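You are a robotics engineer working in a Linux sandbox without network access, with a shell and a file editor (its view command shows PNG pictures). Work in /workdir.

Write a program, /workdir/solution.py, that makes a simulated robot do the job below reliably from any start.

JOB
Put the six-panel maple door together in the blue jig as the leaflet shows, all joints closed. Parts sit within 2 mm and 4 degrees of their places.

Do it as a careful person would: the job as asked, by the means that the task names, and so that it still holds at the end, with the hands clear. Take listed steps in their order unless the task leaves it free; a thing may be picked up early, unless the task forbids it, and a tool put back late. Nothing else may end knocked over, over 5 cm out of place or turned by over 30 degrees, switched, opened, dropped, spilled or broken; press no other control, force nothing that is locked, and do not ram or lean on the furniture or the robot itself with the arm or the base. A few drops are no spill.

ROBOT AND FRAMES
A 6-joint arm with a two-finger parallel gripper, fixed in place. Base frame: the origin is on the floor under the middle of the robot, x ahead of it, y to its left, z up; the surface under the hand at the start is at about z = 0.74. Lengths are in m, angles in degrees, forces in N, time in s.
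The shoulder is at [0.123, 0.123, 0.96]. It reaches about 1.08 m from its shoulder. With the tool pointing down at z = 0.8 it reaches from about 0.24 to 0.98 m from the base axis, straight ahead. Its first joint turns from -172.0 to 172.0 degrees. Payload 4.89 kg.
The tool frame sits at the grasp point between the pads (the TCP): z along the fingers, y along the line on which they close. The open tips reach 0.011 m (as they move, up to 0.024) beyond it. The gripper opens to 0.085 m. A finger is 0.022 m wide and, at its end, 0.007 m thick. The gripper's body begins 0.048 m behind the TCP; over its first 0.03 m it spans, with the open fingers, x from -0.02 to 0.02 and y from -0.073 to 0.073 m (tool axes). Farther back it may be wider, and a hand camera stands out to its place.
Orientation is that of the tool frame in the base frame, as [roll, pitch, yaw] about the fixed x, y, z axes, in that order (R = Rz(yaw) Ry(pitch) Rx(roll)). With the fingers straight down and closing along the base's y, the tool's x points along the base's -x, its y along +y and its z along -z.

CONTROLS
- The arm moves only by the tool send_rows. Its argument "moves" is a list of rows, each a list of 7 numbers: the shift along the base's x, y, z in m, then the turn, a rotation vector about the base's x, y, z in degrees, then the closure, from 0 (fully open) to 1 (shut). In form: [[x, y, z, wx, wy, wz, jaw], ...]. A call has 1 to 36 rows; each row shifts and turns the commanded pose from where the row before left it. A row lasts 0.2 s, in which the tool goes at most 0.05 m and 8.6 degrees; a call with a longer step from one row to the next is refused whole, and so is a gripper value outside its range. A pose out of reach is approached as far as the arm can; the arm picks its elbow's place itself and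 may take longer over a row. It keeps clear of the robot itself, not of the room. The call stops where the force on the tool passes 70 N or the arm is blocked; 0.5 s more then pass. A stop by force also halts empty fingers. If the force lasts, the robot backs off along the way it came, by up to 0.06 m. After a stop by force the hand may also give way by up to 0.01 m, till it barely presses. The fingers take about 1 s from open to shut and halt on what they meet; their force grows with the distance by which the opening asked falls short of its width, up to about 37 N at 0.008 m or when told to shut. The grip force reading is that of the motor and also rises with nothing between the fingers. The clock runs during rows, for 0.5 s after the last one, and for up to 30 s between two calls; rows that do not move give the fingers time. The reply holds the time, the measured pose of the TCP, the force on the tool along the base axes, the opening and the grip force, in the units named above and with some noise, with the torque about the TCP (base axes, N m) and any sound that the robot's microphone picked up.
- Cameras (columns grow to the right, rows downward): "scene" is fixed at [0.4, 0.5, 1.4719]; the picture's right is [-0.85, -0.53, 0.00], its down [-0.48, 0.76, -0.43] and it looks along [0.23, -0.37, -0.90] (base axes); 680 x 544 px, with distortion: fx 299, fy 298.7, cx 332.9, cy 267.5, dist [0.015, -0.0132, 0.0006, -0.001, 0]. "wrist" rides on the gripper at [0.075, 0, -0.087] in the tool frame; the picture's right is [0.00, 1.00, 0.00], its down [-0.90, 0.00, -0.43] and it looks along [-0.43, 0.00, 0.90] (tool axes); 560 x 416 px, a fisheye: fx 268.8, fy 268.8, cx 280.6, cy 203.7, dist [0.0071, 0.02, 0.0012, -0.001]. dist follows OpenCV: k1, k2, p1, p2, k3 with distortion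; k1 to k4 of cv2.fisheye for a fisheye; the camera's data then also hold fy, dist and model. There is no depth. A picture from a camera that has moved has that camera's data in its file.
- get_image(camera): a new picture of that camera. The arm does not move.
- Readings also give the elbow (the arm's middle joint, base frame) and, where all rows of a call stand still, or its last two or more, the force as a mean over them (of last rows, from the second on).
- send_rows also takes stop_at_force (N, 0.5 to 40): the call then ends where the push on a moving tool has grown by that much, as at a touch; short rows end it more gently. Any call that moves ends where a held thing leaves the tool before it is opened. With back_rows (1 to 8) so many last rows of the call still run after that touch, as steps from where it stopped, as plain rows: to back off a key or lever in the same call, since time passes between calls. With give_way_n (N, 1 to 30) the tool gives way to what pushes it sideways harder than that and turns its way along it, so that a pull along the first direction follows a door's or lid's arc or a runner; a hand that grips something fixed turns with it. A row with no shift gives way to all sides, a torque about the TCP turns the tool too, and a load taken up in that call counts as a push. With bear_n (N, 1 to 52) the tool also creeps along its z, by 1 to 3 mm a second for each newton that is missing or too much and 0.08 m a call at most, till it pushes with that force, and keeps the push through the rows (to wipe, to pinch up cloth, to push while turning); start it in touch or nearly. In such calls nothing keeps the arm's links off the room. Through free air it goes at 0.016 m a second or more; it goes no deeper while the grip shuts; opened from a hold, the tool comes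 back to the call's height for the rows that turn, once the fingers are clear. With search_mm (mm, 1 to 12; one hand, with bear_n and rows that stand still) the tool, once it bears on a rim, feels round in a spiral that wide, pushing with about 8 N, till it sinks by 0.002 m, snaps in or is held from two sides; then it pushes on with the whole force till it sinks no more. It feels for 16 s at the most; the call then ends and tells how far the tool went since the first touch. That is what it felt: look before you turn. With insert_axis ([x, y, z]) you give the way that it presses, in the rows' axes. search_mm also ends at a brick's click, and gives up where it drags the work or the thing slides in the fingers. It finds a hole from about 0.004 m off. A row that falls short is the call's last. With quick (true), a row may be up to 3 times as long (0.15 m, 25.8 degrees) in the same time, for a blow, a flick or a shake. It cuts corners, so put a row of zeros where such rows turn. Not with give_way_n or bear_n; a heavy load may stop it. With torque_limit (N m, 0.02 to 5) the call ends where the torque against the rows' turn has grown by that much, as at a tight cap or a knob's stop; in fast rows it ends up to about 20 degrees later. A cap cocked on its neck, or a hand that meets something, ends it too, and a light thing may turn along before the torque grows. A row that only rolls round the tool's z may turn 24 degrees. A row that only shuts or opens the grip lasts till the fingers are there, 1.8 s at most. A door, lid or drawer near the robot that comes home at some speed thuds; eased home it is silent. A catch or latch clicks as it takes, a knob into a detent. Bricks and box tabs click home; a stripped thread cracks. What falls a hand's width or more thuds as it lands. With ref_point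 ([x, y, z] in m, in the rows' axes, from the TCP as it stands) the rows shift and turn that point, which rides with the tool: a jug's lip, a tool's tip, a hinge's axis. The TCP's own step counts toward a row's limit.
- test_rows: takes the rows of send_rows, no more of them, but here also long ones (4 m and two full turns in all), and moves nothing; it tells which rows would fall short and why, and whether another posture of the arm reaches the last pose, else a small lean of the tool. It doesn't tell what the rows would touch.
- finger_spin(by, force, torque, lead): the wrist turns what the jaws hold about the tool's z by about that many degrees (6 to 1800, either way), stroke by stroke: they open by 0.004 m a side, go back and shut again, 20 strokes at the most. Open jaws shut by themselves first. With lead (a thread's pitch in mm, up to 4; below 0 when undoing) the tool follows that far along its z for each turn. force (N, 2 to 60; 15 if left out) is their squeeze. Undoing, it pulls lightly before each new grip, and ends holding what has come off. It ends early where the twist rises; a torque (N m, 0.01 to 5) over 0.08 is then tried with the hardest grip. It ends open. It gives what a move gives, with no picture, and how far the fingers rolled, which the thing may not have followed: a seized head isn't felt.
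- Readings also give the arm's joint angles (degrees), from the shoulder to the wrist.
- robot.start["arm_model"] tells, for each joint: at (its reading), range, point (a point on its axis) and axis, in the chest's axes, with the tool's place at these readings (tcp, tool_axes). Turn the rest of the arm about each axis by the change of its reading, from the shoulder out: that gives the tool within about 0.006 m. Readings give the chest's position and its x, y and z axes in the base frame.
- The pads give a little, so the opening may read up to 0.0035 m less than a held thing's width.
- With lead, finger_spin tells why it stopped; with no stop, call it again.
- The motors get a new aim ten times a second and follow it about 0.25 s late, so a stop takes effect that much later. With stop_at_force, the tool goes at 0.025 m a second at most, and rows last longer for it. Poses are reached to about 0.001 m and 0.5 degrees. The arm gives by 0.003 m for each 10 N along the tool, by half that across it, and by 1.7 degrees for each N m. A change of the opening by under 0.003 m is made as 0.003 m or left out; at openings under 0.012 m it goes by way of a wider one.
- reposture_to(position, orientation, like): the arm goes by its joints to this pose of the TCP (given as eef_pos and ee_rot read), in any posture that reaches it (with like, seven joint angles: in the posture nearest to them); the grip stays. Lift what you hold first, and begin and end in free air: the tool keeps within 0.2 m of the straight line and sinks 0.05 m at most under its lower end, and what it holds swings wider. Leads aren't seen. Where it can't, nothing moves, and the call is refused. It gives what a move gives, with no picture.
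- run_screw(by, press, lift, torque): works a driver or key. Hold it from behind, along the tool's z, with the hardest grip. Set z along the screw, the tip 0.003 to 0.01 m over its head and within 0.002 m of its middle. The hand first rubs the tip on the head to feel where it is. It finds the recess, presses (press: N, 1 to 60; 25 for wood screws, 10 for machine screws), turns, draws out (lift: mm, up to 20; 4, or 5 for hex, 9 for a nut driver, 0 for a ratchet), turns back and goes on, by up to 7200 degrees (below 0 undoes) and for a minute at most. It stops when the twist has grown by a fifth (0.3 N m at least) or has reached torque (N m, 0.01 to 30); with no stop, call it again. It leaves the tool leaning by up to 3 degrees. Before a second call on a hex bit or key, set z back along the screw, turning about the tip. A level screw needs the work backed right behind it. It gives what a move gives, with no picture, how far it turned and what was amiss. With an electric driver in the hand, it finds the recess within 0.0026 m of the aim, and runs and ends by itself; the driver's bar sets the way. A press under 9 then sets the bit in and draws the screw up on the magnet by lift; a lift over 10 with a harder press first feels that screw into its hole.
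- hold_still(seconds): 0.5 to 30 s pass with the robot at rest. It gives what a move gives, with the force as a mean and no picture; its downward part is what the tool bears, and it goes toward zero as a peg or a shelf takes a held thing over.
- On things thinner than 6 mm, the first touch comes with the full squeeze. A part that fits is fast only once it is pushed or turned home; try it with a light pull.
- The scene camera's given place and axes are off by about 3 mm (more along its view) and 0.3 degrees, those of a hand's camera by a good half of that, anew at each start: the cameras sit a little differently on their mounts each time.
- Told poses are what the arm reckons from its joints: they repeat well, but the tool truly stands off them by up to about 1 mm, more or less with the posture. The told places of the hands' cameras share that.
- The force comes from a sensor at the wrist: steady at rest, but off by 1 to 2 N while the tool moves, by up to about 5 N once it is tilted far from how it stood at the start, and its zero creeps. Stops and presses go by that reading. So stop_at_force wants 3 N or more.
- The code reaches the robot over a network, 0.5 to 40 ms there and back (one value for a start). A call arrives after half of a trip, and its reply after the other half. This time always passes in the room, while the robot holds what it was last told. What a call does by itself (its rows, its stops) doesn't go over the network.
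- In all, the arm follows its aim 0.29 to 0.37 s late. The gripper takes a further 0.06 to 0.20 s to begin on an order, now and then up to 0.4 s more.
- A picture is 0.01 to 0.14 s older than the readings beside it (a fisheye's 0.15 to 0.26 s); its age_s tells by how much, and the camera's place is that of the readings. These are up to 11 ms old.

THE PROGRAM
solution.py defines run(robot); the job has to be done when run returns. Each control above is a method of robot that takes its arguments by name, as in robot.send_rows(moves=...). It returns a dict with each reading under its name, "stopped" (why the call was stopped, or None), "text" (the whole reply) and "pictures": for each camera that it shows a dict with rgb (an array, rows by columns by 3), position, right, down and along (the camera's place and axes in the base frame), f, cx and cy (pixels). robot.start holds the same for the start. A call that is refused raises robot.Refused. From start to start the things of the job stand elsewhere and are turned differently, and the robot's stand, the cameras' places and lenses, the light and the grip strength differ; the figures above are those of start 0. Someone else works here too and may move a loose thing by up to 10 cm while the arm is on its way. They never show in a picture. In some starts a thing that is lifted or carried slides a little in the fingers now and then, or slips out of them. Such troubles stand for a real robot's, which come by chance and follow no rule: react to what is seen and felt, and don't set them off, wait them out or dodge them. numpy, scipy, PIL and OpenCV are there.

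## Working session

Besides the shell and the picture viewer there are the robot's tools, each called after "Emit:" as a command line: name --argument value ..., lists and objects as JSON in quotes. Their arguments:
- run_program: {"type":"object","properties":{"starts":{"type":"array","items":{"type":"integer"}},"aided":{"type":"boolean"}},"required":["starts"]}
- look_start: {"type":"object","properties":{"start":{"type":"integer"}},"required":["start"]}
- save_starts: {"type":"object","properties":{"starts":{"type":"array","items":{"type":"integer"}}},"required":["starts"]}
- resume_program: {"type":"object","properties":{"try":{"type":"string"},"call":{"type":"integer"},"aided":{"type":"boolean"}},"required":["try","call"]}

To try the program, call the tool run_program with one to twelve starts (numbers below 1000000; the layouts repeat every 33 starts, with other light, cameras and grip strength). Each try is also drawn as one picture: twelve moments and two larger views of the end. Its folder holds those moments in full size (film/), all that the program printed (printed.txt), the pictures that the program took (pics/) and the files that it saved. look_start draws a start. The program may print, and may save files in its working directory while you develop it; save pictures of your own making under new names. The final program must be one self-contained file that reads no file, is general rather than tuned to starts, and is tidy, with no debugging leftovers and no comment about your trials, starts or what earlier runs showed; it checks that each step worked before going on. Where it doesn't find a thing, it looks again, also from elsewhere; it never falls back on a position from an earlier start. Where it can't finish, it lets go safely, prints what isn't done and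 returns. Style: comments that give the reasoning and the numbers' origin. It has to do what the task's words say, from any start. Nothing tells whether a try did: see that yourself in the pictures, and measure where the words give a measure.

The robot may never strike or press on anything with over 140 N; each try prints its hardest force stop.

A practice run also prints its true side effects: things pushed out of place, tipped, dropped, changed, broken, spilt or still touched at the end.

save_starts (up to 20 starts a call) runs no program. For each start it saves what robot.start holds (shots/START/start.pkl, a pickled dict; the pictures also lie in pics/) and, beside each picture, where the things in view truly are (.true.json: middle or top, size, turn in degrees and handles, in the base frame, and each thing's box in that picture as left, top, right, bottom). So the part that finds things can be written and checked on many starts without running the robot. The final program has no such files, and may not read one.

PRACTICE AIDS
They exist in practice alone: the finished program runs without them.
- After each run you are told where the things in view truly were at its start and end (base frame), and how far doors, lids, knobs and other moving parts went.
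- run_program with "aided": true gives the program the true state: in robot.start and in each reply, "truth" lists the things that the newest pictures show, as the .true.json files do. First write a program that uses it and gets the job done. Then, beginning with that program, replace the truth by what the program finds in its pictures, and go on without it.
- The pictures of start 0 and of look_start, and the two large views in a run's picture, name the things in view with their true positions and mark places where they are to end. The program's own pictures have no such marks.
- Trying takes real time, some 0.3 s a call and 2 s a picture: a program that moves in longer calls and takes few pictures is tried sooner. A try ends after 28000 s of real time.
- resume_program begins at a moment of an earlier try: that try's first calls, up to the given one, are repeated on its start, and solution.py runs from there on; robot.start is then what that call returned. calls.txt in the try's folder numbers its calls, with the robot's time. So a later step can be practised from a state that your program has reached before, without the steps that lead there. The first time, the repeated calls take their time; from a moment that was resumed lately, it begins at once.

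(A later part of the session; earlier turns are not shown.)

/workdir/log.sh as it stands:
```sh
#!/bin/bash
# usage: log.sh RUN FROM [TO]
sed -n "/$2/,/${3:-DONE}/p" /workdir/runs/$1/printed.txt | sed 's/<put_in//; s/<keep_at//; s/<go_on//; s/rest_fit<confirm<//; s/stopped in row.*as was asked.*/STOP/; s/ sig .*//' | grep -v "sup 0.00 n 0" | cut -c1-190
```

```bash
cd /workdir && ./log.sh 019_start0 "CHECKPOINT c8" | head -150; wc -l src/* dev/*
```

```text
CHECKPOINT c8 call 199 clock 414.9
== muntin
   [200] pick err [ 0.7  0.2 -0.2] F [-0.6 -0.2 -0.4] Tq [ 0.02 -0.15  0.08] w 36.9  
   [202] fit check<pick<pu muntin [-0.14 -0.75 -0.37][-0.   -0.    0.07] sup 0.67 n 120
   [202] fit check<pick<pu muntin [-0.14 -0.75 -0.37][-0.   -0.    0.07] sup 0.67 n 120
   [203] pick err [ 1.   1.  -0.4] F [-0.2 -0.2  0.1] Tq [ 0.04 -0.02  0.  ] w 36.9  
   [204] fit check<pick<pu muntin [-0.26  0.35 -0.37][ 0.   -0.   -0.03] sup 0.67 n 119
   [204] fit check<pick<pu muntin [-0.26  0.35 -0.37][ 0.   -0.   -0.03] sup 0.67 n 119
   [205] pick err [ 0.4  0.6 -1. ] F [-0.1 -0.8  0.8] Tq [ 0.1  -0.01  0.02] w 36.9  
   [206] pick err [ 0.5  0.6 -1. ] F [-0.2 -0.4  0.8] Tq [ 0.07 -0.03  0.02] w 18.8  
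   [207] carry<pick<go_o err [ 0.7  0.4 -1.2] part [-296.3 -198.    74.9] F [-0.1  0.1 -0.8] Tq [-0.01 -0.01  0.  ] w 18.8  
   [210] carry<insert<go err [0.3 0.1 0.3] part [-145.1    0.7  264.3] F [-0.3 -0.3  0. ] Tq [ 0.05 -0.04  0.01] w 18.8  
   [211] fit check_hold<insert<keep_ muntin [-0.37 -0.01 -0.28][-0.11  0.2   0.08] sup 0.64 n 119
   [211] fit target<insert<g middle rail [-0.36 -0.    0.06][-0.    0.01  0.02] sup 0.92 n 60
   [212] aim_with<insert err [-0.2 -0.1  0. ] part [-145.3    0.6  261. ] F [-0.2  0.1  0.2] Tq [-0.02 -0.06  0.02] w 18.8  
   [213] go<lower<insert err [-0.1 -0.2  0.2] part [-145.2    0.5  259.2] F [-0.4  0.2 -0. ] Tq [-0.03 -0.06  0.02] w 18.8  
   [214] go<way_round<lower<insert err [-0.2 -0.1  0.4] part [-145.3    0.6  254.9] F [-0.2  0.3  0.1] Tq [-0.03  0.    0.02] w 18.8  
   [215] go<way_round<lower<insert err [-0.3 -0.1  0.3] part [-145.4    0.6  252.8] F [-0.4  0.2 -0.6] Tq [-0.02 -0.07  0.02] w 18.8  
   [216] go<way_round<lower<insert err [-0.2 -0.1  0.1] part [-145.3    0.6  250.6] F [-0.5 -0.2 -0.3] Tq [ 0.05 -0.07  0.02] w 18.8  
   [217] go<lower<insert err [ 0.2 -0.6  0. ] part [-144.9    0.1  235.1] F [-0.7 -0.  -0.3] Tq [ 0.03 -0.08  0.02] w 18.8  
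   [218] go<way_round<lower<insert err [ 0.1 -0.6  1. ] part [-145.     0.1  231.6] F [-0.4  0.2  1.4] Tq [-0.02 -0.08  0.03] w 18.8  
   [219] go<way_round<lower<insert err [ 0.  -0.6  2.8] part [-145.     0.1  231.4] F [-0.6  0.3  4.3] Tq [ 0.03 -0.21  0.03] w 18.8  
   [220] lower<insert err [ 0.3 -0.8 -0.2] part [-144.8   -0.1  233.4] F [-0.1  0.2 -0.5] Tq [-0.02 -0.01  0.01] w 18.8  
   [221] lower<insert err [ 0.8 -0.8  0. ] part [-144.9   -0.1  233.6] F [-0.   0.1 -0.5] Tq [-0.01  0.    0.  ] w 18.8  
   [222] go<way_round<lower<insert err [ 0.7 -0.4  0.7] part [-145.     0.3  231.3] F [-0.5  0.4  0.7] Tq [-0.06 -0.13  0.02] w 18.8  
   [223] go<way_round<lower<insert err [ 0.7 -0.5  2.7] part [-145.     0.2  231.3] F [-0.7  0.6  4.4] Tq [ 0.04 -0.34  0.02] w 18.8  
   [224] lower<insert err [ 0.8 -0.7  0.1] part [-145.1    0.   233.7] F [-0.6  0.2 -0.3] Tq [-0.03 -0.09  0.01] w 18.8  
   [225] lower<insert err [-0.3 -0.3  0.3] part [-146.8    0.4  233.9] F [-0.6 -0.  -0.8] Tq [-0.01 -0.1   0.01] w 18.8  
   [226] go<way_round<lower<insert err [ 0.3 -0.2  1.2] part [-146.2    0.5  231.8] F [ 0.1 -0.1  0.8] Tq [ 0.01 -0.01  0.01] w 18.8  
   [227] go<way_round<lower<insert err [ 0.6 -0.2  2.9] part [-146.1    0.5  231.5] F [1.  0.2 5.2] Tq [ 0.03  0.19 -0.01] w 18.8  
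   [228] lower<insert err [ 0.3 -0.2  0.2] part [-146.2    0.5  233.8] F [-0.2 -0.8 -0.8] Tq [ 0.11 -0.02  0.02] w 18.8  
   [229] lower<insert err [-0.3 -0.3  0.5] part [-146.2    0.4  234.1] F [-0.2 -0.7 -0.8] Tq [ 0.09 -0.02  0.01] w 18.8  
   [230] go<way_round<lower<insert err [-0.3 -0.3  1.1] part [-146.3    0.4  231.7] F [ 0.6 -0.6  1.4] Tq [0.11 0.12 0.02] w 18.8  
   [231] go<way_round<lower<insert err [-0.2 -0.3  2.9] part [-146.3    0.4  231.5] F [ 1.  -0.6  3.8] Tq [0.15 0.22 0.01] w 18.8  
   [232] lower<insert err [-0.1  0.  -0.5] part [-146.     0.7  233.1] F [-0.3  0.1 -0.5] Tq [-0.01 -0.05  0.01] w 18.8  
   [233] lower<insert err [ 0.6 -0.7  0.5] part [-144.7    0.   234.1] F [-0.6  0.3 -1. ] Tq [-0.04 -0.06  0.02] w 18.8  
   [234] go<way_round<lower<insert err [ 0.3 -0.5  1.2] part [-144.9    0.2  231.8] F [-1.1  0.4  1.9] Tq [-0.02 -0.16  0.03] w 18.8  
   [235] go<way_round<lower<insert err [ 0.1 -0.5  2.9] part [-145.     0.2  231.5] F [-1.5  0.5  6. ] Tq [ 0.02 -0.34  0.05] w 18.8  
   [236] lower<insert err [ 0.2 -0.4 -0.1] part [-145.1    0.3  233.5] F [-0.5  0.4 -0.5] Tq [-0.06 -0.06  0.01] w 18.8  
   [237] lower<insert err [ 0.7 -0.5  0.2] part [-145.2    0.2  233.8] F [-0.4  0.5 -0.5] Tq [-0.06 -0.05  0.01] w 18.8  
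   [238] go<way_round<lower<insert err [ 0.3 -1.   0.2] part [-145.6   -0.3  230.8] F [ 0.   0.4 -0.5] Tq [-0.06  0.02  0.01] w 18.8  
   [239] go<way_round<lower<insert err [ 0.5 -0.9  0.3] part [-145.4   -0.2  228.9] F [-0.3  0.  -0.2] Tq [ 0.01 -0.04  0.01] w 18.8  
   [240] go<way_round<lower<insert err [ 0.4 -1.  -0.1] part [-145.5   -0.3  226.5] F [-0.3  0.1  0. ] Tq [-0.04 -0.02  0.02] w 18.8  
   [241] go<lower<insert err [ 0.5 -1.   0.3] part [-145.4   -0.3  225.4] F [-0.3  0.4 -0.3] Tq [-0.04 -0.03  0.02] w 18.8  
   [242] go<way_round<lower<insert err [ 0.2 -0.5  0.6] part [-145.7    0.2  221.2] F [-0.3  0.2 -0.1] Tq [ 0.   -0.03  0.03] w 18.8  
   [243] go<way_round<lower<insert err [ 0.1 -0.4  0.5] part [-145.8    0.3  219.1] F [-0.2  0.2 -0.5] Tq [-0.02 -0.02  0.03] w 18.8  
   [244] go<way_round<lower<insert err [ 0.1 -0.6  0.2] part [-145.8    0.1  216.8] F [-0.1  0.1 -0.6] Tq [-0.01 -0.03  0.02] w 18.8  
   [245] go<lower<insert err [ 0.3 -0.5 -0.3] part [-145.6    0.2  148.2] F [-0.3  0.   0. ] Tq [-0.01 -0.03  0.03] w 18.8  
   [246] go<way_round<lower<insert err [ 0.4 -0.4 -0.2] part [-145.5    0.3  143.8] F [-0.4  0.3 -0. ] Tq [-0.06 -0.06  0.01] w 18.8  
   [247] go<way_round<lower<insert err [ 0.3 -0.6 -0.1] part [-145.6    0.1  141.9] F [-0.1  0.3  0.1] Tq [-0.04 -0.04  0.02] w 18.8  
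   [248] go<way_round<lower<insert err [ 0.3 -0.5 -0.3] part [-145.6    0.2  139.7] F [-0.3  0.1  0.2] Tq [-0.03 -0.03  0.02] w 18.8  
   [249] go<lower<insert err [ 0.3 -0.6  0.1] part [-145.6    0.1  138.6] F [-0.1  0.2 -0.2] Tq [-0.05 -0.02  0.02] w 18.8  
   [250] go<lower<insert err [ 0.3 -1.2  4.8] part [-145.6   -0.5  136.3] F [-0.1  0.2  0.2] Tq [-0.   -0.05  0.02] w 18.8 STOP
   [251] let_go<insert err [0. 0. 0.] part [-145.6   -0.5  136.3] F [-0.2 -0.  -0.2] Tq [ 0.01 -0.05  0.01] w 32.8  
   [252] let_go<insert<g err [0.1 0.2 0.2] F [-0.2 -0.  -0.7] Tq [ 0.   -0.02  0.01] w 32.8  
   [254] fit inspect muntin [-0.13 -0.22  0.52][ 0.1  -0.04  0.  ] sup 0.75 n 105
CHECKPOINT c9 call 254 clock 502.3
== muntin
   [255] pick err [-0.5 -0.1  0.2] F [-0.4  0.2  0.3] Tq [ 0.03 -0.12  0.06] w 36.9  
   [257] fit check<pick<pu muntin [ 0.15 -0.19 -0.34][-0.   -0.   -0.04] sup 0.62 n 120
   [257] fit check<pick<pu muntin [ 0.15 -0.19 -0.34][-0.   -0.   -0.04] sup 0.62 n 120
   [258] pick err [ 0.1 -0.6 -0.2] F [-0.4 -0.4  0.1] Tq [ 0.03 -0.07  0.03] w 36.9  
   [259] fit check<pick<pu muntin [-0.13  0.23 -0.68][-0.   -0.01  0.01] sup 0.62 n 119
   [259] fit check<pick<pu muntin [-0.13  0.23 -0.68][-0.   -0.01  0.01] sup 0.62 n 119
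   [260] pick err [-0.1 -0.6 -0.6] F [ 0.1 -0.  -0. ] Tq [-0.01  0.01  0.03] w 36.9  
   [261] pick err [-0.1 -0.6 -0.6] F [0.  0.2 0.2] Tq [-0.05 -0.02  0.03] w 18.8  
   [262] carry<pick<go_o err [-0.2 -0.7 -0.1] part [-506.9  -21.2   75.6] F [ 0.1 -0.1 -0.8] Tq [ 0.06 -0.01  0.02] w 18.8  
   [265] carry<insert<go err [0.2 0.5 0.2] part [ -0.1   1.2 264.2] F [ 0.1 -0.1 -0.6] Tq [ 0.   -0.02  0.02] w 18.8  
   [266] fit check_hold<insert<keep_ muntin [ 0.15  0.11 -0.43][ 0.07 -0.25 -0.08] sup 0.61 n 113
   [266] fit target<insert<g middle rail [0.22 0.21 0.06][ 0.05 -0.01 -0.03] sup 0.80 n 55
   [267] aim_with<insert err [0.2 0.5 0.2] part [ -0.1   1.3 261.2] F [ 0.2 -0.1 -0.2] Tq [-0.02  0.    0.02] w 18.8  
   [268] go<lower<insert err [ 0.3  0.5 -0.1] part [  0.    1.3 258.9] F [ 0.   0.1 -0.1] Tq [-0.04 -0.02  0.01] w 18.8  
   [269] go<way_round<lower<insert err [ 0.   0.6 -0. ] part [ -0.3   1.4 254.5] F [ 0.  -0.3 -0.2] Tq [ 0.04 -0.01  0.02] w 18.8  
   [270] go<way_round<lower<insert err [ 0.2  0.6 -0. ] part [ -0.1   1.4 252.5] F [ 0.2 -0.3 -0.7] Tq [-0.01  0.02  0.01] w 18.8  
   [271] go<way_round<lower<insert err [ 0.   0.3 -0.1] part [ -0.3   1.1 250.4] F [ 0.1 -0.2 -0.4] Tq [ 0.01 -0.02  0.01] w 18.8  
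   [272] go<lower<insert err [ 0.   0.5 -0.1] part [ -0.3   1.3 235. ] F [-0.3  0.1 -0.2] Tq [-0.02 -0.02  0.01] w 18.8  
   [273] go<way_round<lower<insert err [0.1 0.8 0.3] part [ -0.2   1.6 230.9] F [-0.1 -0.3  0. ] Tq [ 0.03 -0.05  0.01] w 18.8  
   [274] go<way_round<lower<insert err [0.1 0.8 0.3] part [ -0.2   1.6 228.9] F [-0.2  0.1 -0.1] Tq [-0.03 -0.04  0.02] w 18.8  
   [275] go<way_round<lower<insert err [0.1 0.8 0.1] part [ -0.2   1.6 226.7] F [-0.1 -0.4  0. ] Tq [ 0.06 -0.05  0.02] w 18.8  
   [276] go<lower<insert err [ 0.3  0.9 -0.3] part [  0.    1.7 224.8] F [-0.6 -0.5 -0.2] Tq [ 0.1  -0.12  0.01] w 18.8  
   [277] go<way_round<lower<insert err [0.2 0.6 0.2] part [ -0.1   1.4 220.8] F [-0.2  0.2  0. ] Tq [-0.04 -0.03  0.02] w 18.8  
   [278] go<way_round<lower<insert err [ 0.2  0.5 -0.1] part [ -0.1   1.3 218.5] F [-0.6 -0.3  0.5] Tq [ 0.01 -0.08  0.02] w 18.8  
   [279] go<way_round<lower<insert err [ 0.1  0.7 -0.1] part [ -0.2   1.5 216.5] F [0.  0.2 0.1] Tq [-0.05 -0.01  0.02] w 18.8  
   [280] go<lower<insert err [-0.1 -0.  -0.6] part [ -0.4   0.8 147.9] F [ 0.1 -0.4 -0.3] Tq [0.03 0.   0.01] w 18.8  
   [281] go<way_round<lower<insert err [ 0.1 -0.1 -1.1] part [ -0.2   0.6 142.9] F [-0.1 -0.4  0.2] Tq [0.02 0.   0.01] w 18.8  
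   [282] go<way_round<lower<insert err [-0.1 -0.3 -0.1] part [ -0.4   0.4 141.9] F [-0.3 -0.5  0.4] Tq [ 0.03 -0.02  0.01] w 18.8  
   [283] go<way_round<lower<insert err [ 0.1 -0.3 -0.2] part [ -0.2   0.4 139.8] F [-0.4 -0.6 -0.5] Tq [ 0.09 -0.1   0.01] w 18.8  
   [284] go<lower<insert err [-0.2 -0.2 -0.9] part [ -0.5   0.5 137.6] F [-0.4 -0.1 -0.4] Tq [-0.04 -0.08  0.02] w 18.8  
   [285] go<lower<insert err [ 0.  -0.   4.8] part [ -0.2   0.7 136.3] F [-0.1 -0.4  0.9] Tq [ 0.01 -0.1   0.01] w 18.8 STOP
   [286] let_go<insert err [-0.1  0.   0. ] part [ -0.3   0.7 136.3] F [-0.2 -0.4  0.4] Tq [ 0.06 -0.02  0.02] w 32.8  
   [287] let_go<insert<g err [ 0.2 -0.1  0. ] F [-0.6 -0.  -0.8] Tq [-0.02 -0.11  0.01] w 32.8  
   [289] fit inspect muntin [ 0.72 -0.03  0.28][-0.    0.01 -0.02] sup 0.67 n 100
CHECKPOINT c10 call 289 clock 567.9
== muntin
   [290] pick err [-0.3  0.4 -0.1] F [-0.8 -0.1  0.7] Tq [ 0.1  -0.14  0.08] w 25.6  
   [293] fit check<pick<pu muntin [ 0.01 -0.15 -0.36][ 0.   -0.   -0.07] sup 0.67 n 119
   [293] fit check<pick<pu muntin [ 0.01 -0.15 -0.36][ 0.   -0.   -0.07] sup 0.67 n 119
   [294] pick err [ 0.7 -0.2  0.1] F [-0.5 -0.2 -0.3] Tq [ 0.01 -0.05  0.01] w 25.6  
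a muntin is not where it was; trying again
   [299] pick err [ 0.6 -0.2  0. ] F [-0.2 -0.3 -0.2] Tq [ 0.03 -0.08  0.02] w 36.9  
   [301] fit check<pick<pu muntin [-0.03 -0.02 -0.48][-0.   -0.   -0.11] sup 0.67 n 120
   [301] fit check<pick<pu muntin [-0.03 -0.02 -0.48][-0.   -0.   -0.11] sup 0.67 n 120
   [302] pick err [ 0.3 -0.3  0.2] F [-0.6 -0.1 -0.1] Tq [-0.03 -0.09  0.02] w 36.9  
   [303] fit check<pick<pu muntin [-0.21  0.2  -0.55][ 0.   -0.    0.06] sup 0.75 n 120
   [303] fit check<pick<pu muntin [-0.21  0.2  -0.55][ 0.   -0.    0.06] sup 0.75 n 120
   [304] pick err [-0.  -0.2 -0.1] F [-0.5  0.3 -0. ] Tq [-0.05 -0.09  0.02] w 36.9  
   [305] pick err [-0.  -0.2  0. ] F [-0.5  0.2  0.1] Tq [-0.05 -0.11  0.02] w 18.8  
   [306] carry<pick<go_o err [ 0.1 -0.5  0. ] part [-551.   103.5   75. ] F [-0.3  0.3 -0.8] Tq [-0.05 -0.07  0.01] w 18.8  
   [309] carry<insert<go err [-0.  -0.4 -0.3] part [144.9   0.3 263.7] F [-0.4 -0.1 -0.4] Tq [-0.04 -0.05  0.02] w 18.8  
   [310] fit check_hold<insert<keep_ muntin [ 0.52 -0.01 -0.43][0.01 0.11 0.02] sup 0.69 n 117
   [310] fit target<insert<g end rail [-0.05  0.06 -0.07][-0.01 -0.01 -0.01] sup 0.88 n 49
   [311] aim_with<insert err [ 0.5 -0.3  0.1] part [145.4   0.3 261.1] F [-0.3 -0.  -0.2] Tq [-0.06 -0.08  0.02] w 18.8  
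   [312] aim_with<insert err [ 0.2 -1.2 -0.1] part [144.7  -0.2 260.9] F [-0.4  0.1 -0.2] Tq [-0.03 -0.05  0.02] w 18.8  
   [313] aim_with<insert err [ 0.2 -0.5  0.1] part [144.9   1.3 261.1] F [-0.5 -0.2 -0.2] Tq [-0.   -0.07  0.02] w 18.8  
   [314] go<lower<insert err [ 0.1 -0.7 -0.4] part [144.8   1.1 258.6] F [-0.4  0.2 -0.3] Tq [-0.06 -0.11  0.03] w 18.8  
   [315] go<way_round<lower<insert err [ 0.3 -0.7 -0.5] part [145.    1.1 254. ] F [-0.4 -0.2  0.4] Tq [ 0.04 -0.06  0.03] w 18.8  
   [316] go<way_round<lower<insert err [ 0.2 -0.6 -0.2] part [144.9   1.2 252.3] F [-0.2 -0.2  0.4] Tq [ 0.02 -0.06  0.03] w 18.8  
   [317] go<way_round<lower<insert err [ 0.2 -0.7 -0.4] part [144.9   1.1 250.1] F [-0.  -0.2 -0.1] Tq [0.   0.   0.02] w 18.8  
   [318] go<lower<insert err [ 0.5 -0.9 -0.2] part [145.2   0.9 234.9] F [-0.5  0.1 -0.4] Tq [-0.03 -0.09  0.03] w 18.8  
   [319] go<way_round<lower<insert err [ 0.3 -0.8 -0.1] part [145.    1.  230.5] F [-0.6  0.1 -0.2] Tq [-0.04 -0.08  0.02] w 18.8  
   [320] go<way_round<lower<insert err [ 0.4 -0.6 -0.3] part [145.1   1.2 228.3] F [-0.3 -0.2 -0.1] Tq [ 0.02 -0.05  0.01] w 18.8  
   [321] go<way_round<lower<insert err [ 0.4 -0.6 -0.5] part [145.1   1.2 226.1] F [-0.6 -0.1 -0.2] Tq [-0.02 -0.1   0.02] w 18.8  
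   [322] go<lower<insert err [ 0.5 -0.7  0.1] part [145.2   1.1 225.2] F [-0.6  0.2 -0.1] Tq [-0.04 -0.05  0.02] w 18.8  
   [323] go<way_round<lower<insert err [ 0.4 -0.6 -0.4] part [145.1   1.2 220.2] F [-0.6  0.   0.1] Tq [-0.04 -0.1   0.01] w 18.8  
   [324] go<way_round<lower<insert err [ 0.5 -0.8 -0.6] part [145.2   1.  218. ] F [-0.3  0.1 -0.2] Tq [-0.06 -0.05  0.02] w 18.8  
   [325] go<way_round<lower<insert err [ 0.6 -0.5 -0.3] part [145.3   1.3 216.3] F [-0.2 -0.2 -0.4] Tq [ 0.01 -0.02  0.03] w 18.8  
   [326] go<lower<insert err [ 0.2 -0.7 -0.9] part [144.9   1.1 147.6] F [-0.4 -0.3 -0. ] Tq [ 0.03 -0.1   0.01] w 18.8  
   [327] go<way_round<lower<insert err [ 0.3 -0.9 -0.6] part [145.    0.9 143.4] F [-0.   0.1 -0. ] Tq [-0.02 -0.01  0.03] w 18.8  
   [328] go<way_round<lower<insert err [ 0.4 -0.8 -0.7] part [145.1   1.  141.3] F [-0.3 -0.6  0.3] Tq [ 0.08 -0.05  0.03] w 18.8  
   [329] go<way_round<lower<insert err [ 0.3 -0.5 -0.5] part [145.    1.3 139.5] F [-0.2 -0.3 -0.1] Tq [-0.   -0.03  0.01] w 18.8  
   [330] go<lower<insert err [ 0.2 -0.7 -0.5] part [144.9   1.1 138. ] F [-0.3 -0.1 -0. ] Tq [-0.   -0.08  0.03] w 18.8  
   [331] go<lower<insert err [ 0.4 -1.   4.2] part [145.1   0.8 135.7] F [-0.7 -0.4  0.7] Tq [ 0.03 -0.1   0.03] w 18.8 STOP
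   [332] let_go<insert err [0.  0.  0.1] part [145.1   0.8 135.8] F [-0.6 -0.2  0.3] Tq [ 0.04 -0.11  0.03] w 32.8  
   [333] let_go<insert<g err [-0.1  0.3  0.2] F [-0.5 -0.1 -0.6] Tq [-0.01 -0.08  0.  ] w 32.8  
   [335] fit inspect muntin [0.01 0.09 0.19][-0.1  -0.08 -0.  ] sup 0.83 n 106
CHECKPOINT c11 call 335 clock 662.7
== upper panel
   [336] pick err [-0.8  0.3 -0. ] F [-1.1  0.2  0.6] Tq [ 0.12 -0.19  0.12] w 23.6  
   [338] fit check<pick<pu panel [-0.46 -0.36 -0.14][ 0.   -0.   -0.41] sup 0.91 n 55
   [339] pick err [-0.1  0.8  0.2] F [-0.4 -0.3 -0.1] Tq [-0.   -0.05  0.02] w 23.6  
   [340] fit check<pick<pu panel [ 0.27  0.16 -0.1 ][-0.   -0.   -0.19] sup 0.72 n 44
   [340] fit check<pick<pu panel [ 0.27  0.16 -0.1 ][-0.   -0.   -0.19] sup 0.72 n 44
   [341] pick err [-0.4  0.5  0.1] F [-0.8  0.1  0. ] Tq [-0.   -0.12  0.01] w 23.6  
   [342] pick err [-0.4  0.3  0.1] F [-0.7 -0.5  0.2] Tq [-0.07 -0.11  0.05] w 5.6  
   [343] carry<pick<go_o err [-0.3  0.4  0. ] part [-365.9  127.3  109.6] F [-0.3  0.4 -0.9] Tq [-0.03 -0.07  0.01] w 5.6  
   [345] carry<insert<go err [-0.2 -0.2 -0.1] part [-145.3    0.8  290.6] F [-0.8  0.1 -0.5] Tq [-0.01 -0.11  0.02] w 5.6  
   [346] fit check_hold<insert<keep_ panel [-0.13 -0.07 -0.09][-0.09 -0.1  -0.07] sup 0.37 n 33
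   [346] fit target<insert<g middle rail [-0.15 -0.35  0.02][ 0.    0.01 -0.  ] sup 0.80 n 57
   [347] aim_with<insert err [-0.5  0.1 -0.3] part [-145.5    0.8  287.4] F [-0.6 -0.1 -0.1] Tq [ 0.02 -0.08  0.02] w 5.6  
   [348] go<lower<insert err [-0.8  0.1 -0.5] part [-145.8    0.8  285.2] F [-0.2  0.  -0.3] Tq [-0.04 -0.03  0.02] w 5.6  
  107 src/a_geom.py
  122 src/b_shape.py
   59 src/c_view.py
  161 src/d_fit.py
  128 src/e_arm.py
  127 src/f_cell.py
  261 src/g_find.py
  179 src/h_plan.py
  246 src/i_job.py
   37 dev/common.py
   31 dev/e1.py
   29 dev/e2.py
   16 dev/e3.py
    5 dev/e4.py
   10 dev/e5.py
   10 dev/e6.py
    2 dev/r.py
   60 dev/trace.py
 1590 total
```

```bash
cd /workdir && cat src/a_geom.py src/b_shape.py src/h_plan.py
```

```text
import itertools

import cv2
import numpy as np
from scipy.spatial.transform import Rotation

MM = 0.001
DEG = np.pi / 180
X, Y, Z = np.eye(3)


# ---------------------------------------------------------------- poses (4 x 4 matrices)

def pose(rot=None, at=(0, 0, 0)):
    T = np.eye(4)
    if rot is not None:
        T[:3, :3] = rot
    T[:3, 3] = at
    return T


def shift(x=0.0, y=0.0, z=0.0):
    return pose(None, (x, y, z))


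def lifted(T, height):
    return shift(0, 0, height) @ T


def turn(axis, degrees):
    return pose(Rotation.from_rotvec(np.asarray(axis) * degrees * DEG).as_matrix())


def motion(v):
    """The pose for six numbers: a shift (m) and a rotation vector (rad)."""
    return pose(Rotation.from_rotvec(v[3:]).as_matrix(), v[:3])


def numbers(T):
    """The inverse of motion()."""
    return np.r_[T[:3, 3], Rotation.from_matrix(T[:3, :3]).as_rotvec()]


def inv(T):
    return pose(T[:3, :3].T, -T[:3, :3].T @ T[:3, 3])


def apply(T, points):
    return np.asarray(points) @ T[:3, :3].T + T[:3, 3]


def unit(v):
    return v / np.maximum(np.linalg.norm(v, axis=-1, keepdims=True), 1e-12)


def heading(v):
    return np.arctan2(v[1], v[0]) / DEG


def spread(x, y, z, rx, ry, rz):
    """Six standard deviations, given in mm and degrees."""
    return np.array([x * MM, y * MM, z * MM, rx * DEG, ry * DEG, rz * DEG])


def span(half, step):
    n = int(round(half / step))
    return np.arange(-n, n + 1) * step


def between(A, B, share):
    """The pose a share of the way from A to B: a straight shift and an even turn."""
    step = Rotation.from_matrix(B[:3, :3] @ A[:3, :3].T).as_rotvec()
    return pose(Rotation.from_rotvec(step * share).as_matrix() @ A[:3, :3],
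                A[:3, 3] + share * (B[:3, 3] - A[:3, 3]))


def apart(A, B):
    """The distance (m) and the angle (degrees) between two poses."""
    v = numbers(inv(A) @ B)
    return np.linalg.norm(v[:3]), np.linalg.norm(v[3:]) / DEG


def pointing_down(yaw, tilt=0.0):
    """The hand with its camera toward `yaw`; `tilt` swings the fingers toward the camera's side."""
    return turn(Z, yaw) @ turn(Y, -tilt) @ turn(X, 180)


def blocks(boxes, T):
    """Boxes ((low, high) on each axis) standing at T, as rows of centre, half sizes and axes."""
    boxes = np.asarray(boxes, float).reshape(-1, 3, 2)
    return np.c_[apply(T, boxes.mean(2)), np.ptp(boxes, axis=2) / 2, np.tile(T[:3, :3].T.ravel(), (len(boxes), 1))]


def clearance(a, b, enough=0.05):
    """The least gap between two sets of blocks, by their separating axes; below zero if they cut."""
    reach = np.linalg.norm(a[:, 3:6], axis=1)[:, None] + enough
    local = np.einsum("bij,abj->abi", b[:, 6:].reshape(-1, 3, 3), a[:, None, :3] - b[:, :3])
    i, j = np.nonzero(np.linalg.norm(np.maximum(np.abs(local) - b[:, 3:6], 0), axis=2) < reach)
    if not len(i):
        return enough
    a, b = a[i], b[j]
    A, B = a[:, 6:].reshape(-1, 3, 3), b[:, 6:].reshape(-1, 3, 3)
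    axes = np.concatenate([A, B, unit(np.cross(A[:, :, None], B[:, None]).reshape(-1, 9, 3) + 1e-9)], 1)
    gap = (np.abs(axes @ (a[:, :3] - b[:, :3])[..., None])
           - np.abs(axes @ A.transpose(0, 2, 1)) @ a[:, 3:6, None]
           - np.abs(axes @ B.transpose(0, 2, 1)) @ b[:, 3:6, None])
    return min(enough, gap.max(1).min())


# ---------------------------------------------------------------- shapes

class Shape:
    """A solid made of boxes (x0, x1, y0, y1, z0, z1, in mm) with points along its outer edges.

    Each point has the direction of its edge and the normals of the two faces that meet there.
    """

    def __init__(self, name, boxes, colour, hull=None, step=4.0):
        self.name, self.kind, self.colour = name, name.split()[-1], colour
        boxes = np.sort(np.array(boxes, float).reshape(-1, 3, 2), axis=2)
        self.boxes = boxes * MM
        self.half = np.abs(self.boxes).max(axis=(0, 2))
        # Fewer boxes round it, to keep clear of.
        self.hull = np.sort(np.reshape(hull, (-1, 3, 2)), axis=2) * MM if hull else np.c_[-self.half, self.half][None]
        cuts = [np.unique(boxes[:, a]) for a in range(3)]
        full = np.zeros([len(c) + 1 for c in cuts], bool)       # cells, with an empty border
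        for box in boxes:
            full[tuple(slice(*(np.searchsorted(cuts[a], box[a]) + 1)) for a in range(3))] = True
        self.edges = []
        for a in range(3):
            b, c = (a + 1) % 3, (a + 2) % 3
            cells = full.transpose(a, b, c)
            for j, k in itertools.product(range(len(cuts[b])), range(len(cuts[c]))):
                four = cells[:, j:j + 2, k:k + 2].reshape(-1, 4)
                corner = np.where(four.sum(1) == 1, four.argmax(1), -1)
                for which, run in itertools.groupby(range(len(corner)), corner.__getitem__):
                    if which >= 0:
                        run = list(run)
                        ends = np.zeros((2, 3))
                        ends[:, a] = cuts[a][run[0] - 1], cuts[a][run[-1]]
                        ends[:, b], ends[:, c] = cuts[b][j], cuts[c][k]
                        self.edges.append((ends, np.eye(3)[b] * (1 - 2 * (which // 2)),
                                           np.eye(3)[c] * (1 - 2 * (which % 2))))
        rows = []
        for index, (ends, n1, n2) in enumerate(self.edges):
            length = np.linalg.norm(ends[1] - ends[0])
            # Short edges get more than their share: they alone fix a long part lengthwise.
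            count = int(max(2, min(length / 2.0, 6), length / step))
            margin = min(1.5, length / 3) / length
            for t in np.linspace(margin, 1 - margin, count):
                rows.append(np.r_[(ends[0] + t * (ends[1] - ends[0])) * MM,
                                  (ends[1] - ends[0]) / length, n1, n2, index])
        rows = np.array(rows)
        self.points, self.along, self.n1, self.n2 = (rows[:, i:i + 3] for i in (0, 3, 6, 9))
        self.edge = rows[:, 12].astype(int)

    def hides(self, T, eye, points):
        """Which of the points (base frame) this solid, standing at T, hides from the eye."""
        back = inv(T)
        start = apply(back, eye)
        ray = apply(back, points) - start
        ray = np.where(np.abs(ray) < 1e-9, 1e-9, ray)
        t = (self.boxes[None] - start[None, None, :, None]) / ray[:, None, :, None]
        enter, leave = t.min(3).max(2), t.max(3).min(2)
        limit = 1 - 0.3 * MM / np.linalg.norm(ray, axis=1, keepdims=True)
        return ((enter < leave) & (enter < limit) & (leave > 0)).any(1)


def both(*boxes, axis):
    """The boxes and their mirror images along an axis."""
    sign = np.ones(6)
    sign[2 * axis:2 * axis + 2] = -1
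    return [np.array(b) * s for b in boxes for s in (np.ones(6), sign)]


# Weights on red, green and blue that make a material stand out from the brown bench and its
# grey highlights.
WOOD = np.array([0.6, 0.7, -0.85], np.float32)
BLUE = np.array([-0.55, 0.25, 0.85], np.float32)

# The parts' sizes, fitted to close pictures from many sides. Every part has its thickness along y.
# Grooves are 6.4 wide and 10 deep, tenons and panels 5.8 thick, so a joint has 0.3 mm of play a side.
STILE = Shape("stile", both((-240, 240, 3.2, 9.5, -22.5, 22.5), axis=1)
              + both((230.3, 240, -3.2, 3.2, -22.5, 22.5), (85.3, 204.7, -3.2, 3.2, -22.5, 12.5), axis=0)
              + [(-59.7, 59.7, -3.2, 3.2, -22.5, 12.5), (-240, 240, -3.2, 3.2, -22.5, -2.5)], WOOD)
RAIL_BOXES = (both((-22.5, 22.5, 3.2, 9.5, -80, 80), axis=1)
              + both((-12.4, 12.4, -2.9, 2.9, 80, 104), axis=2) + [(-12.5, 12.5, -3.2, 3.2, -80, 80)])
RAIL_HULL = [(-22.5, 22.5, -9.5, 9.5, -80, 80), (-12.4, 12.4, -2.9, 2.9, -104, 104)]
MIDDLE_RAIL = Shape("middle rail", RAIL_BOXES, WOOD, RAIL_HULL)
END_RAIL = Shape("end rail", RAIL_BOXES + [(-22.5, -12.5, -3.2, 3.2, -80, 80)], WOOD, RAIL_HULL)    # groove at +x
MUNTIN = Shape("muntin", both((-49.6, 49.6, 3.2, 9.5, -15, 15), axis=1)
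               + [(-49.6, 49.6, -3.2, 3.2, -5, 5), (-59.3, 59.3, -2.9, 2.9, -5, 5)], WOOD)
PANEL = Shape("panel", [(-59.3, 59.3, -2.85, 2.85, -41.7, 41.7)], WOOD)
# The jig's origin is on the bench under its middle: a plate, two pairs of cheeks and two end stops.
# The figures are those of its bevelled edges as they show in pictures.
JIG_BOXES = ([(-274.7, 274.7, -44.5, 44.5, 0, 11.1)]
             + both(*both((155.3, 224.8, 10.1, 28.7, 11.1, 37.4), axis=1), (240.9, 261.8, -19.7, 19.7, 11.1, 37.4), axis=0))
JIG = Shape("jig", JIG_BOXES, BLUE, JIG_BOXES)


def finger_tip(width):
    """How far the finger tips reach past the TCP: they swing on links 57 mm long."""
    return 0.024 - 0.057 * (1 - np.sqrt(1 - (max(width / 2 - 0.006, 0) / 0.057) ** 2))


def hand_boxes(width):
    """The gripper in the tool frame at an opening, measured in pictures of it."""
    w, tip = max(width, 0.0) / 2 / MM, finger_tip(width) / MM
    boxes = (both((-11, 11, w, w + 7.5, tip - 38, tip), (-8, 8, w, w + 14, tip - 45, tip - 7),
                 (-19.5, 19.5, min(w, 12), w + 30, tip - 60, tip - 38), axis=1)
            + [(-19.5, 19.5, -64 - w / 4, 64 + w / 4, -105, min(tip - 60, -48)),     # knuckles
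               (-38, 38, -38, 38, -200, -105),                                        # body
               (-55, -35, -26, 26, -120, -81),                                        # box on its back
               (35, 70, -6, 6, -130, -98), (64, 99, -13, 13, -119, -86)])             # camera
    return np.reshape(boxes, (-1, 3, 2)) * MM


def hand_outline(width):
    """Sets of points (tool frame) whose hulls cover the gripper in the wrist camera's picture."""
    w, tip = max(width, 0.0) / 2 / MM, finger_tip(width) / MM
    pad = [(11, w, tip), (11, w + 8, tip), (11, w, tip - 38), (8, w + 15, tip - 8), (8, w + 24, tip - 40)]
    inner = [(19.5, w + 2, tip - 43), (19.5, w + 10, tip - 35), (19.5, w + 20, tip - 40), (19.5, 6, -85), (19.5, 24, -85)]
    outer = [(10, w + 10, tip - 45), (10, w + 28, tip - 27), (10, w + 38, tip - 35), (10, 62 + w / 3, -78), (10, 30, -90)]
    palm = [(18, 0, -53), (18, 25, -53), (18, 45, -62), (30, 45, -90), (30, 0, -90)]
    sets = []
    for corners, side in itertools.product((pad, inner, outer, palm), (-1, 1)):
        points = np.vstack([np.array(corners) * [x, side, 1] for x in (-1, 1)]) * MM
        sets.append(np.vstack([(points[:, None] * t + points * (1 - t)).reshape(-1, 3) for t in (0.25, 0.5)]))
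    return sets


# ---------------------------------------------------------------- the door, and ways to hold its parts

HOVER = 0.06        # the hand's height over a grasp for the last look at the part
ABOVE = 0.025       # a part's height over the door when it arrives there
RELEASE = 0.007     # each finger's way back from a part that is let go


class Slot:
    """A part's place in the door, in mm from the jig's origin.

    `catches` are the heights above that place at which the part's lower edge has to find its way
    into something. `attitudes` are the turns of the shape that are right there. `short` is the
    height at which it has to be let go, as the hand can go no deeper.
    """

    def __init__(self, name, shape, x, z, catches, attitudes, short=0):
        self.name, self.shape, self.attitudes, self.short = name, shape, attitudes, short * MM
        self.at, self.catches = shift(x * MM, 0, z * MM), np.array(catches) * MM
        self.part = None


def leaflet():
    """The leaflet's steps, each a list of places. The heights add up from the jig's plate at 12.1 mm."""
    same, over, end_for_end, about = np.eye(4), turn(X, 180), turn(Y, 180), turn(Z, 180)
    any_way, bays = [same, over, end_for_end, about], (-145, 0, 145)
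    return [[Slot("lower stile", STILE, 0, 34.6, [25.4], [same, about])],
            [Slot("right end rail", END_RAIL, -217.5, 137.1, [24, 14], [same, over]),      # grooves face inward
             *[Slot("middle rail", MIDDLE_RAIL, x, 137.1, [24, 14], any_way) for x in (-72.5, 72.5)],
             Slot("left end rail", END_RAIL, 217.5, 137.1, [24, 14], [about, end_for_end])],
            [Slot("lower panel", PANEL, x, 88.8, [194, 170, 10], any_way, short=7) for x in bays],
            [Slot("muntin", MUNTIN, x, 135.5, [120.5, 96.6, 86.6, 10], any_way) for x in bays],
            [Slot("upper panel", PANEL, x, 182.2, [100.5, 76.6, 10], any_way) for x in bays],
            [Slot("top stile", STILE, 0, 239.6, [24, 14, 6.8], [over, end_for_end])]]


def finger_drop(width, tilt):
    """How far the lowest corner of a finger lies below the TCP when the hand tilts."""
    return finger_tip(width) * np.cos(tilt * DEG) + 0.011 * abs(np.sin(tilt * DEG))


def grasps(shape):
    """Poses of the hand on a part in the door (door's axes, from the part's middle), with costs."""
    found = []
    if shape.kind == "rail":
        # A rail is taken lying flat with the hand tilted along it, and stood up by a quarter turn: the
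        # hand then leans toward the robot, and its camera sees the lower tenon.
        for lean, up in itertools.product((45, 37, 53, 30, 60, 70), (20, 0, 40, 60)):
            depth = -7 * MM + finger_drop(0.045, 90 - lean)         # the tips stay 2.5 mm off the bench
            found.append((abs(lean - 45) / 15 + abs(up - 20) / 30, shift(0, depth, up * MM) @ pointing_down(90, -lean)))
    else:
        # The others are taken by their faces from above. Deep between the rails the hand must tilt to
        # get its camera clear of them. A stile is heavy enough to swivel unless held in the middle.
        tilts = (0, 10, 15, 22, 30, 40, -10, -20, -30, -40)
        offsets = (0,) if shape is STILE else (0, 10, 20, 28, 36, -10, -20, -30)
        for yaw, tilt, offset, depth in itertools.product((0, 180), tilts, offsets, (25, 19, 14)):
            height = shape.half[2] - depth * MM + finger_drop(2 * shape.half[1], tilt)
            # The offset is that of the finger tips, toward the camera's side.
            tool = shift(offset * MM - finger_tip(0) * np.sin(tilt * DEG), 0, height) @ pointing_down(0, tilt)
            found.append((abs(tilt) / 20 + abs(offset) / 25 + (25 - depth) / 10, turn(Z, yaw) @ tool))
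    return sorted(found, key=lambda grasp: grasp[0])


def thickness(shape, grip):
    """A shape's size between the pads, for a pose of the tool in its frame."""
    return 2 * shape.half @ np.abs(grip[:3, 1])


class Plan:
    """One way to take a part: the opening, and the tool's pose in the part's frame before the fingers
    shut (`grip`) and after (`square`). For a place in the door, also the part's attitude there."""

    def __init__(self, cost, part, opening, grip, square, slot=None, attitude=None):
        self.cost, self.part, self.opening, self.grip, self.square = cost, part, opening, grip, square
        self.slot, self.attitude = slot, attitude


class Planner(Bench):
    """Chooses which part to take next, and how."""

    def __init__(self, robot):
        super().__init__(robot)
        self.steps = leaflet()

    def strain(self, poses, width, things):
        """The cost of the hand's passing through some poses: low with room to spare; infinite if it can't."""
        gap, cost, slab = 0.01, 0.0, self.slab()
        for T in poses:
            q = self.arm.solve(T)
            if q is None:
                return np.inf
            body = self.body(q, T, width, load=False)
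            gap = min(gap, clearance(body, things, 0.01), 10 * clearance(body, slab, 0.01) - 0.008)
            if gap < 1.2 * MM:
                return np.inf
            # Near a straight elbow or the wrist's dead point, small moves of the tool are large ones of the joints.
            cost = max(cost, (28 * DEG - q[2]) / (10 * DEG), (0.5 - np.sin(q[4])) / 0.15)
        return cost + max(0.0, 7 * MM - gap) / (2 * MM)

    def way_in(self, part, grip, planned=()):
        """The cost of coming down on a part from above, and the opening that leaves most room."""
        poses = [lifted(part.T @ grip, up) for up in (0, 0.03, HOVER)]
        best = np.inf, None
        if self.arm.solve(poses[0]) is not None:
            things = np.vstack([self.obstacles()[1:], part.blocks(), *planned])
            for margin in (9, 7, 5, 3.5, 2.5):
                opening = thickness(part.shape, grip) + 2 * margin * MM
                best = min(best, (self.strain(poses, opening, things), opening), key=lambda option: option[0])
                if best[0] == 0:
                    break
        return best

    def choose(self, slot, parts, planned=(), bound=np.inf):
        """The cheapest plan that takes one of some parts straight to a place, or None.

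        `planned` are blocks that will stand in the way by then.
        """
        things, best = np.vstack([self.obstacles()[1:], *planned]), None
        for cost, G in grasps(slot.shape):
            if cost >= bound:
                break
            heights = slot.short, slot.catches[0] / 2, slot.catches[0] + ABOVE
            cost += self.strain([lifted(self.jig.T @ slot.at @ G, up) for up in heights],
                                thickness(slot.shape, G) + 2 * RELEASE, things)
            for part, attitude in itertools.product(parts, slot.attitudes):
                grip = inv(attitude) @ G
                _, across, along, _ = (part.T @ grip)[2]
                if cost < bound and along < -0.3 and abs(across) < 0.1:     # from above, with the pads upright
                    more, opening = self.way_in(part, grip, planned)
                    if cost + more < bound:
                        best = Plan(cost + more, part, opening, grip, grip, slot, attitude)
                        bound = best.cost
        return best

    def reach_for(self, part):
        """The cheapest plan to get hold of a resting part in any way, or None.

        For the last bit of reach the hand may roll about the part's length; the pads then turn
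        the part their way as they shut.
        """
        length = np.eye(3)[part.shape.half.argmax()]
        up = np.round(part.T[2, :3])
        frame = pose(np.c_[length, np.cross(up, length), up])
        half = np.abs(frame[:3, :3].T) @ part.shape.half
        options = []
        for roll, tilt, share, yaw in itertools.product(span(half[2] / half[1] * 20, half[2] / half[1] * 5), span(50, 10),
                                                        (0,) if part.shape is STILE else span(0.6, 0.3), (0, 180)):
            # The lower finger stays 3 mm off the bench.
            tips = (3 * MM - half[2] + (half[1] + 0.018) * abs(np.sin(roll * DEG))) / np.cos(roll * DEG)
            tips = max(tips, half[2] - 0.025)
            square = turn(Z, yaw) @ shift(share * half[0] - finger_tip(0) * np.sin(tilt * DEG), 0,
                                          tips + finger_drop(2 * half[1], tilt)) @ pointing_down(0, tilt)
            options.append((abs(roll) / 4 + abs(tilt) / 25 + abs(share) * 1.5, frame @ turn(X, roll) @ square, frame @ square))
        best = None
        for cost, grip, square in sorted(options, key=lambda option: option[0]):
            if best and cost >= best.cost:
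                break
            more, opening = self.way_in(part, grip)
            if cost + more < (best.cost if best else np.inf):
                best = Plan(cost + more, part, opening, grip, square)
        return best

    def free_place(self, part, grip, slot, planned=()):
        """Where a part can be set down with a grip so that it then goes straight to a place; or None."""
        things = np.vstack([self.obstacles(part)[1:], *planned])
        ends = np.outer([-1, 1], part.shape.half * (part.shape.half == part.shape.half.max()))
        points = apply(self.jig.T, [(x, y, 0) for x in span(0.6, 0.025) for y in span(0.25, 0.025)])[:, :2]
        # The arm is at its best about 0.6 m from its foot; the shorter the way, the better.
        awkward = (np.abs(np.linalg.norm(points - self.arm.points[0, :2], axis=1) - 0.6) / 0.1
                   + np.linalg.norm(points - part.T[:2, 3], axis=1) / 0.2)
        for need, bound in ((0.035, 3.0), (0.02, 5.0)):
            for point, yaw in itertools.product(points[np.argsort(awkward)[:400]], sorted(range(-180, 180, 30), key=abs)):
                there = Part(part.shape, shift(*point, part.T[2, 3]) @ turn(Z, yaw) @ pose(part.T[:3, :3]))
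                if (all(cv2.pointPolygonTest(self.ground, end[:2], False) > 0 for end in apply(there.T, ends))
                        and clearance(there.blocks(), things, 0.04) > need and self.way_in(there, grip)[0] < bound - 2
                        and self.choose(slot, [there], planned, bound)):
                    return there.T
        return None
```

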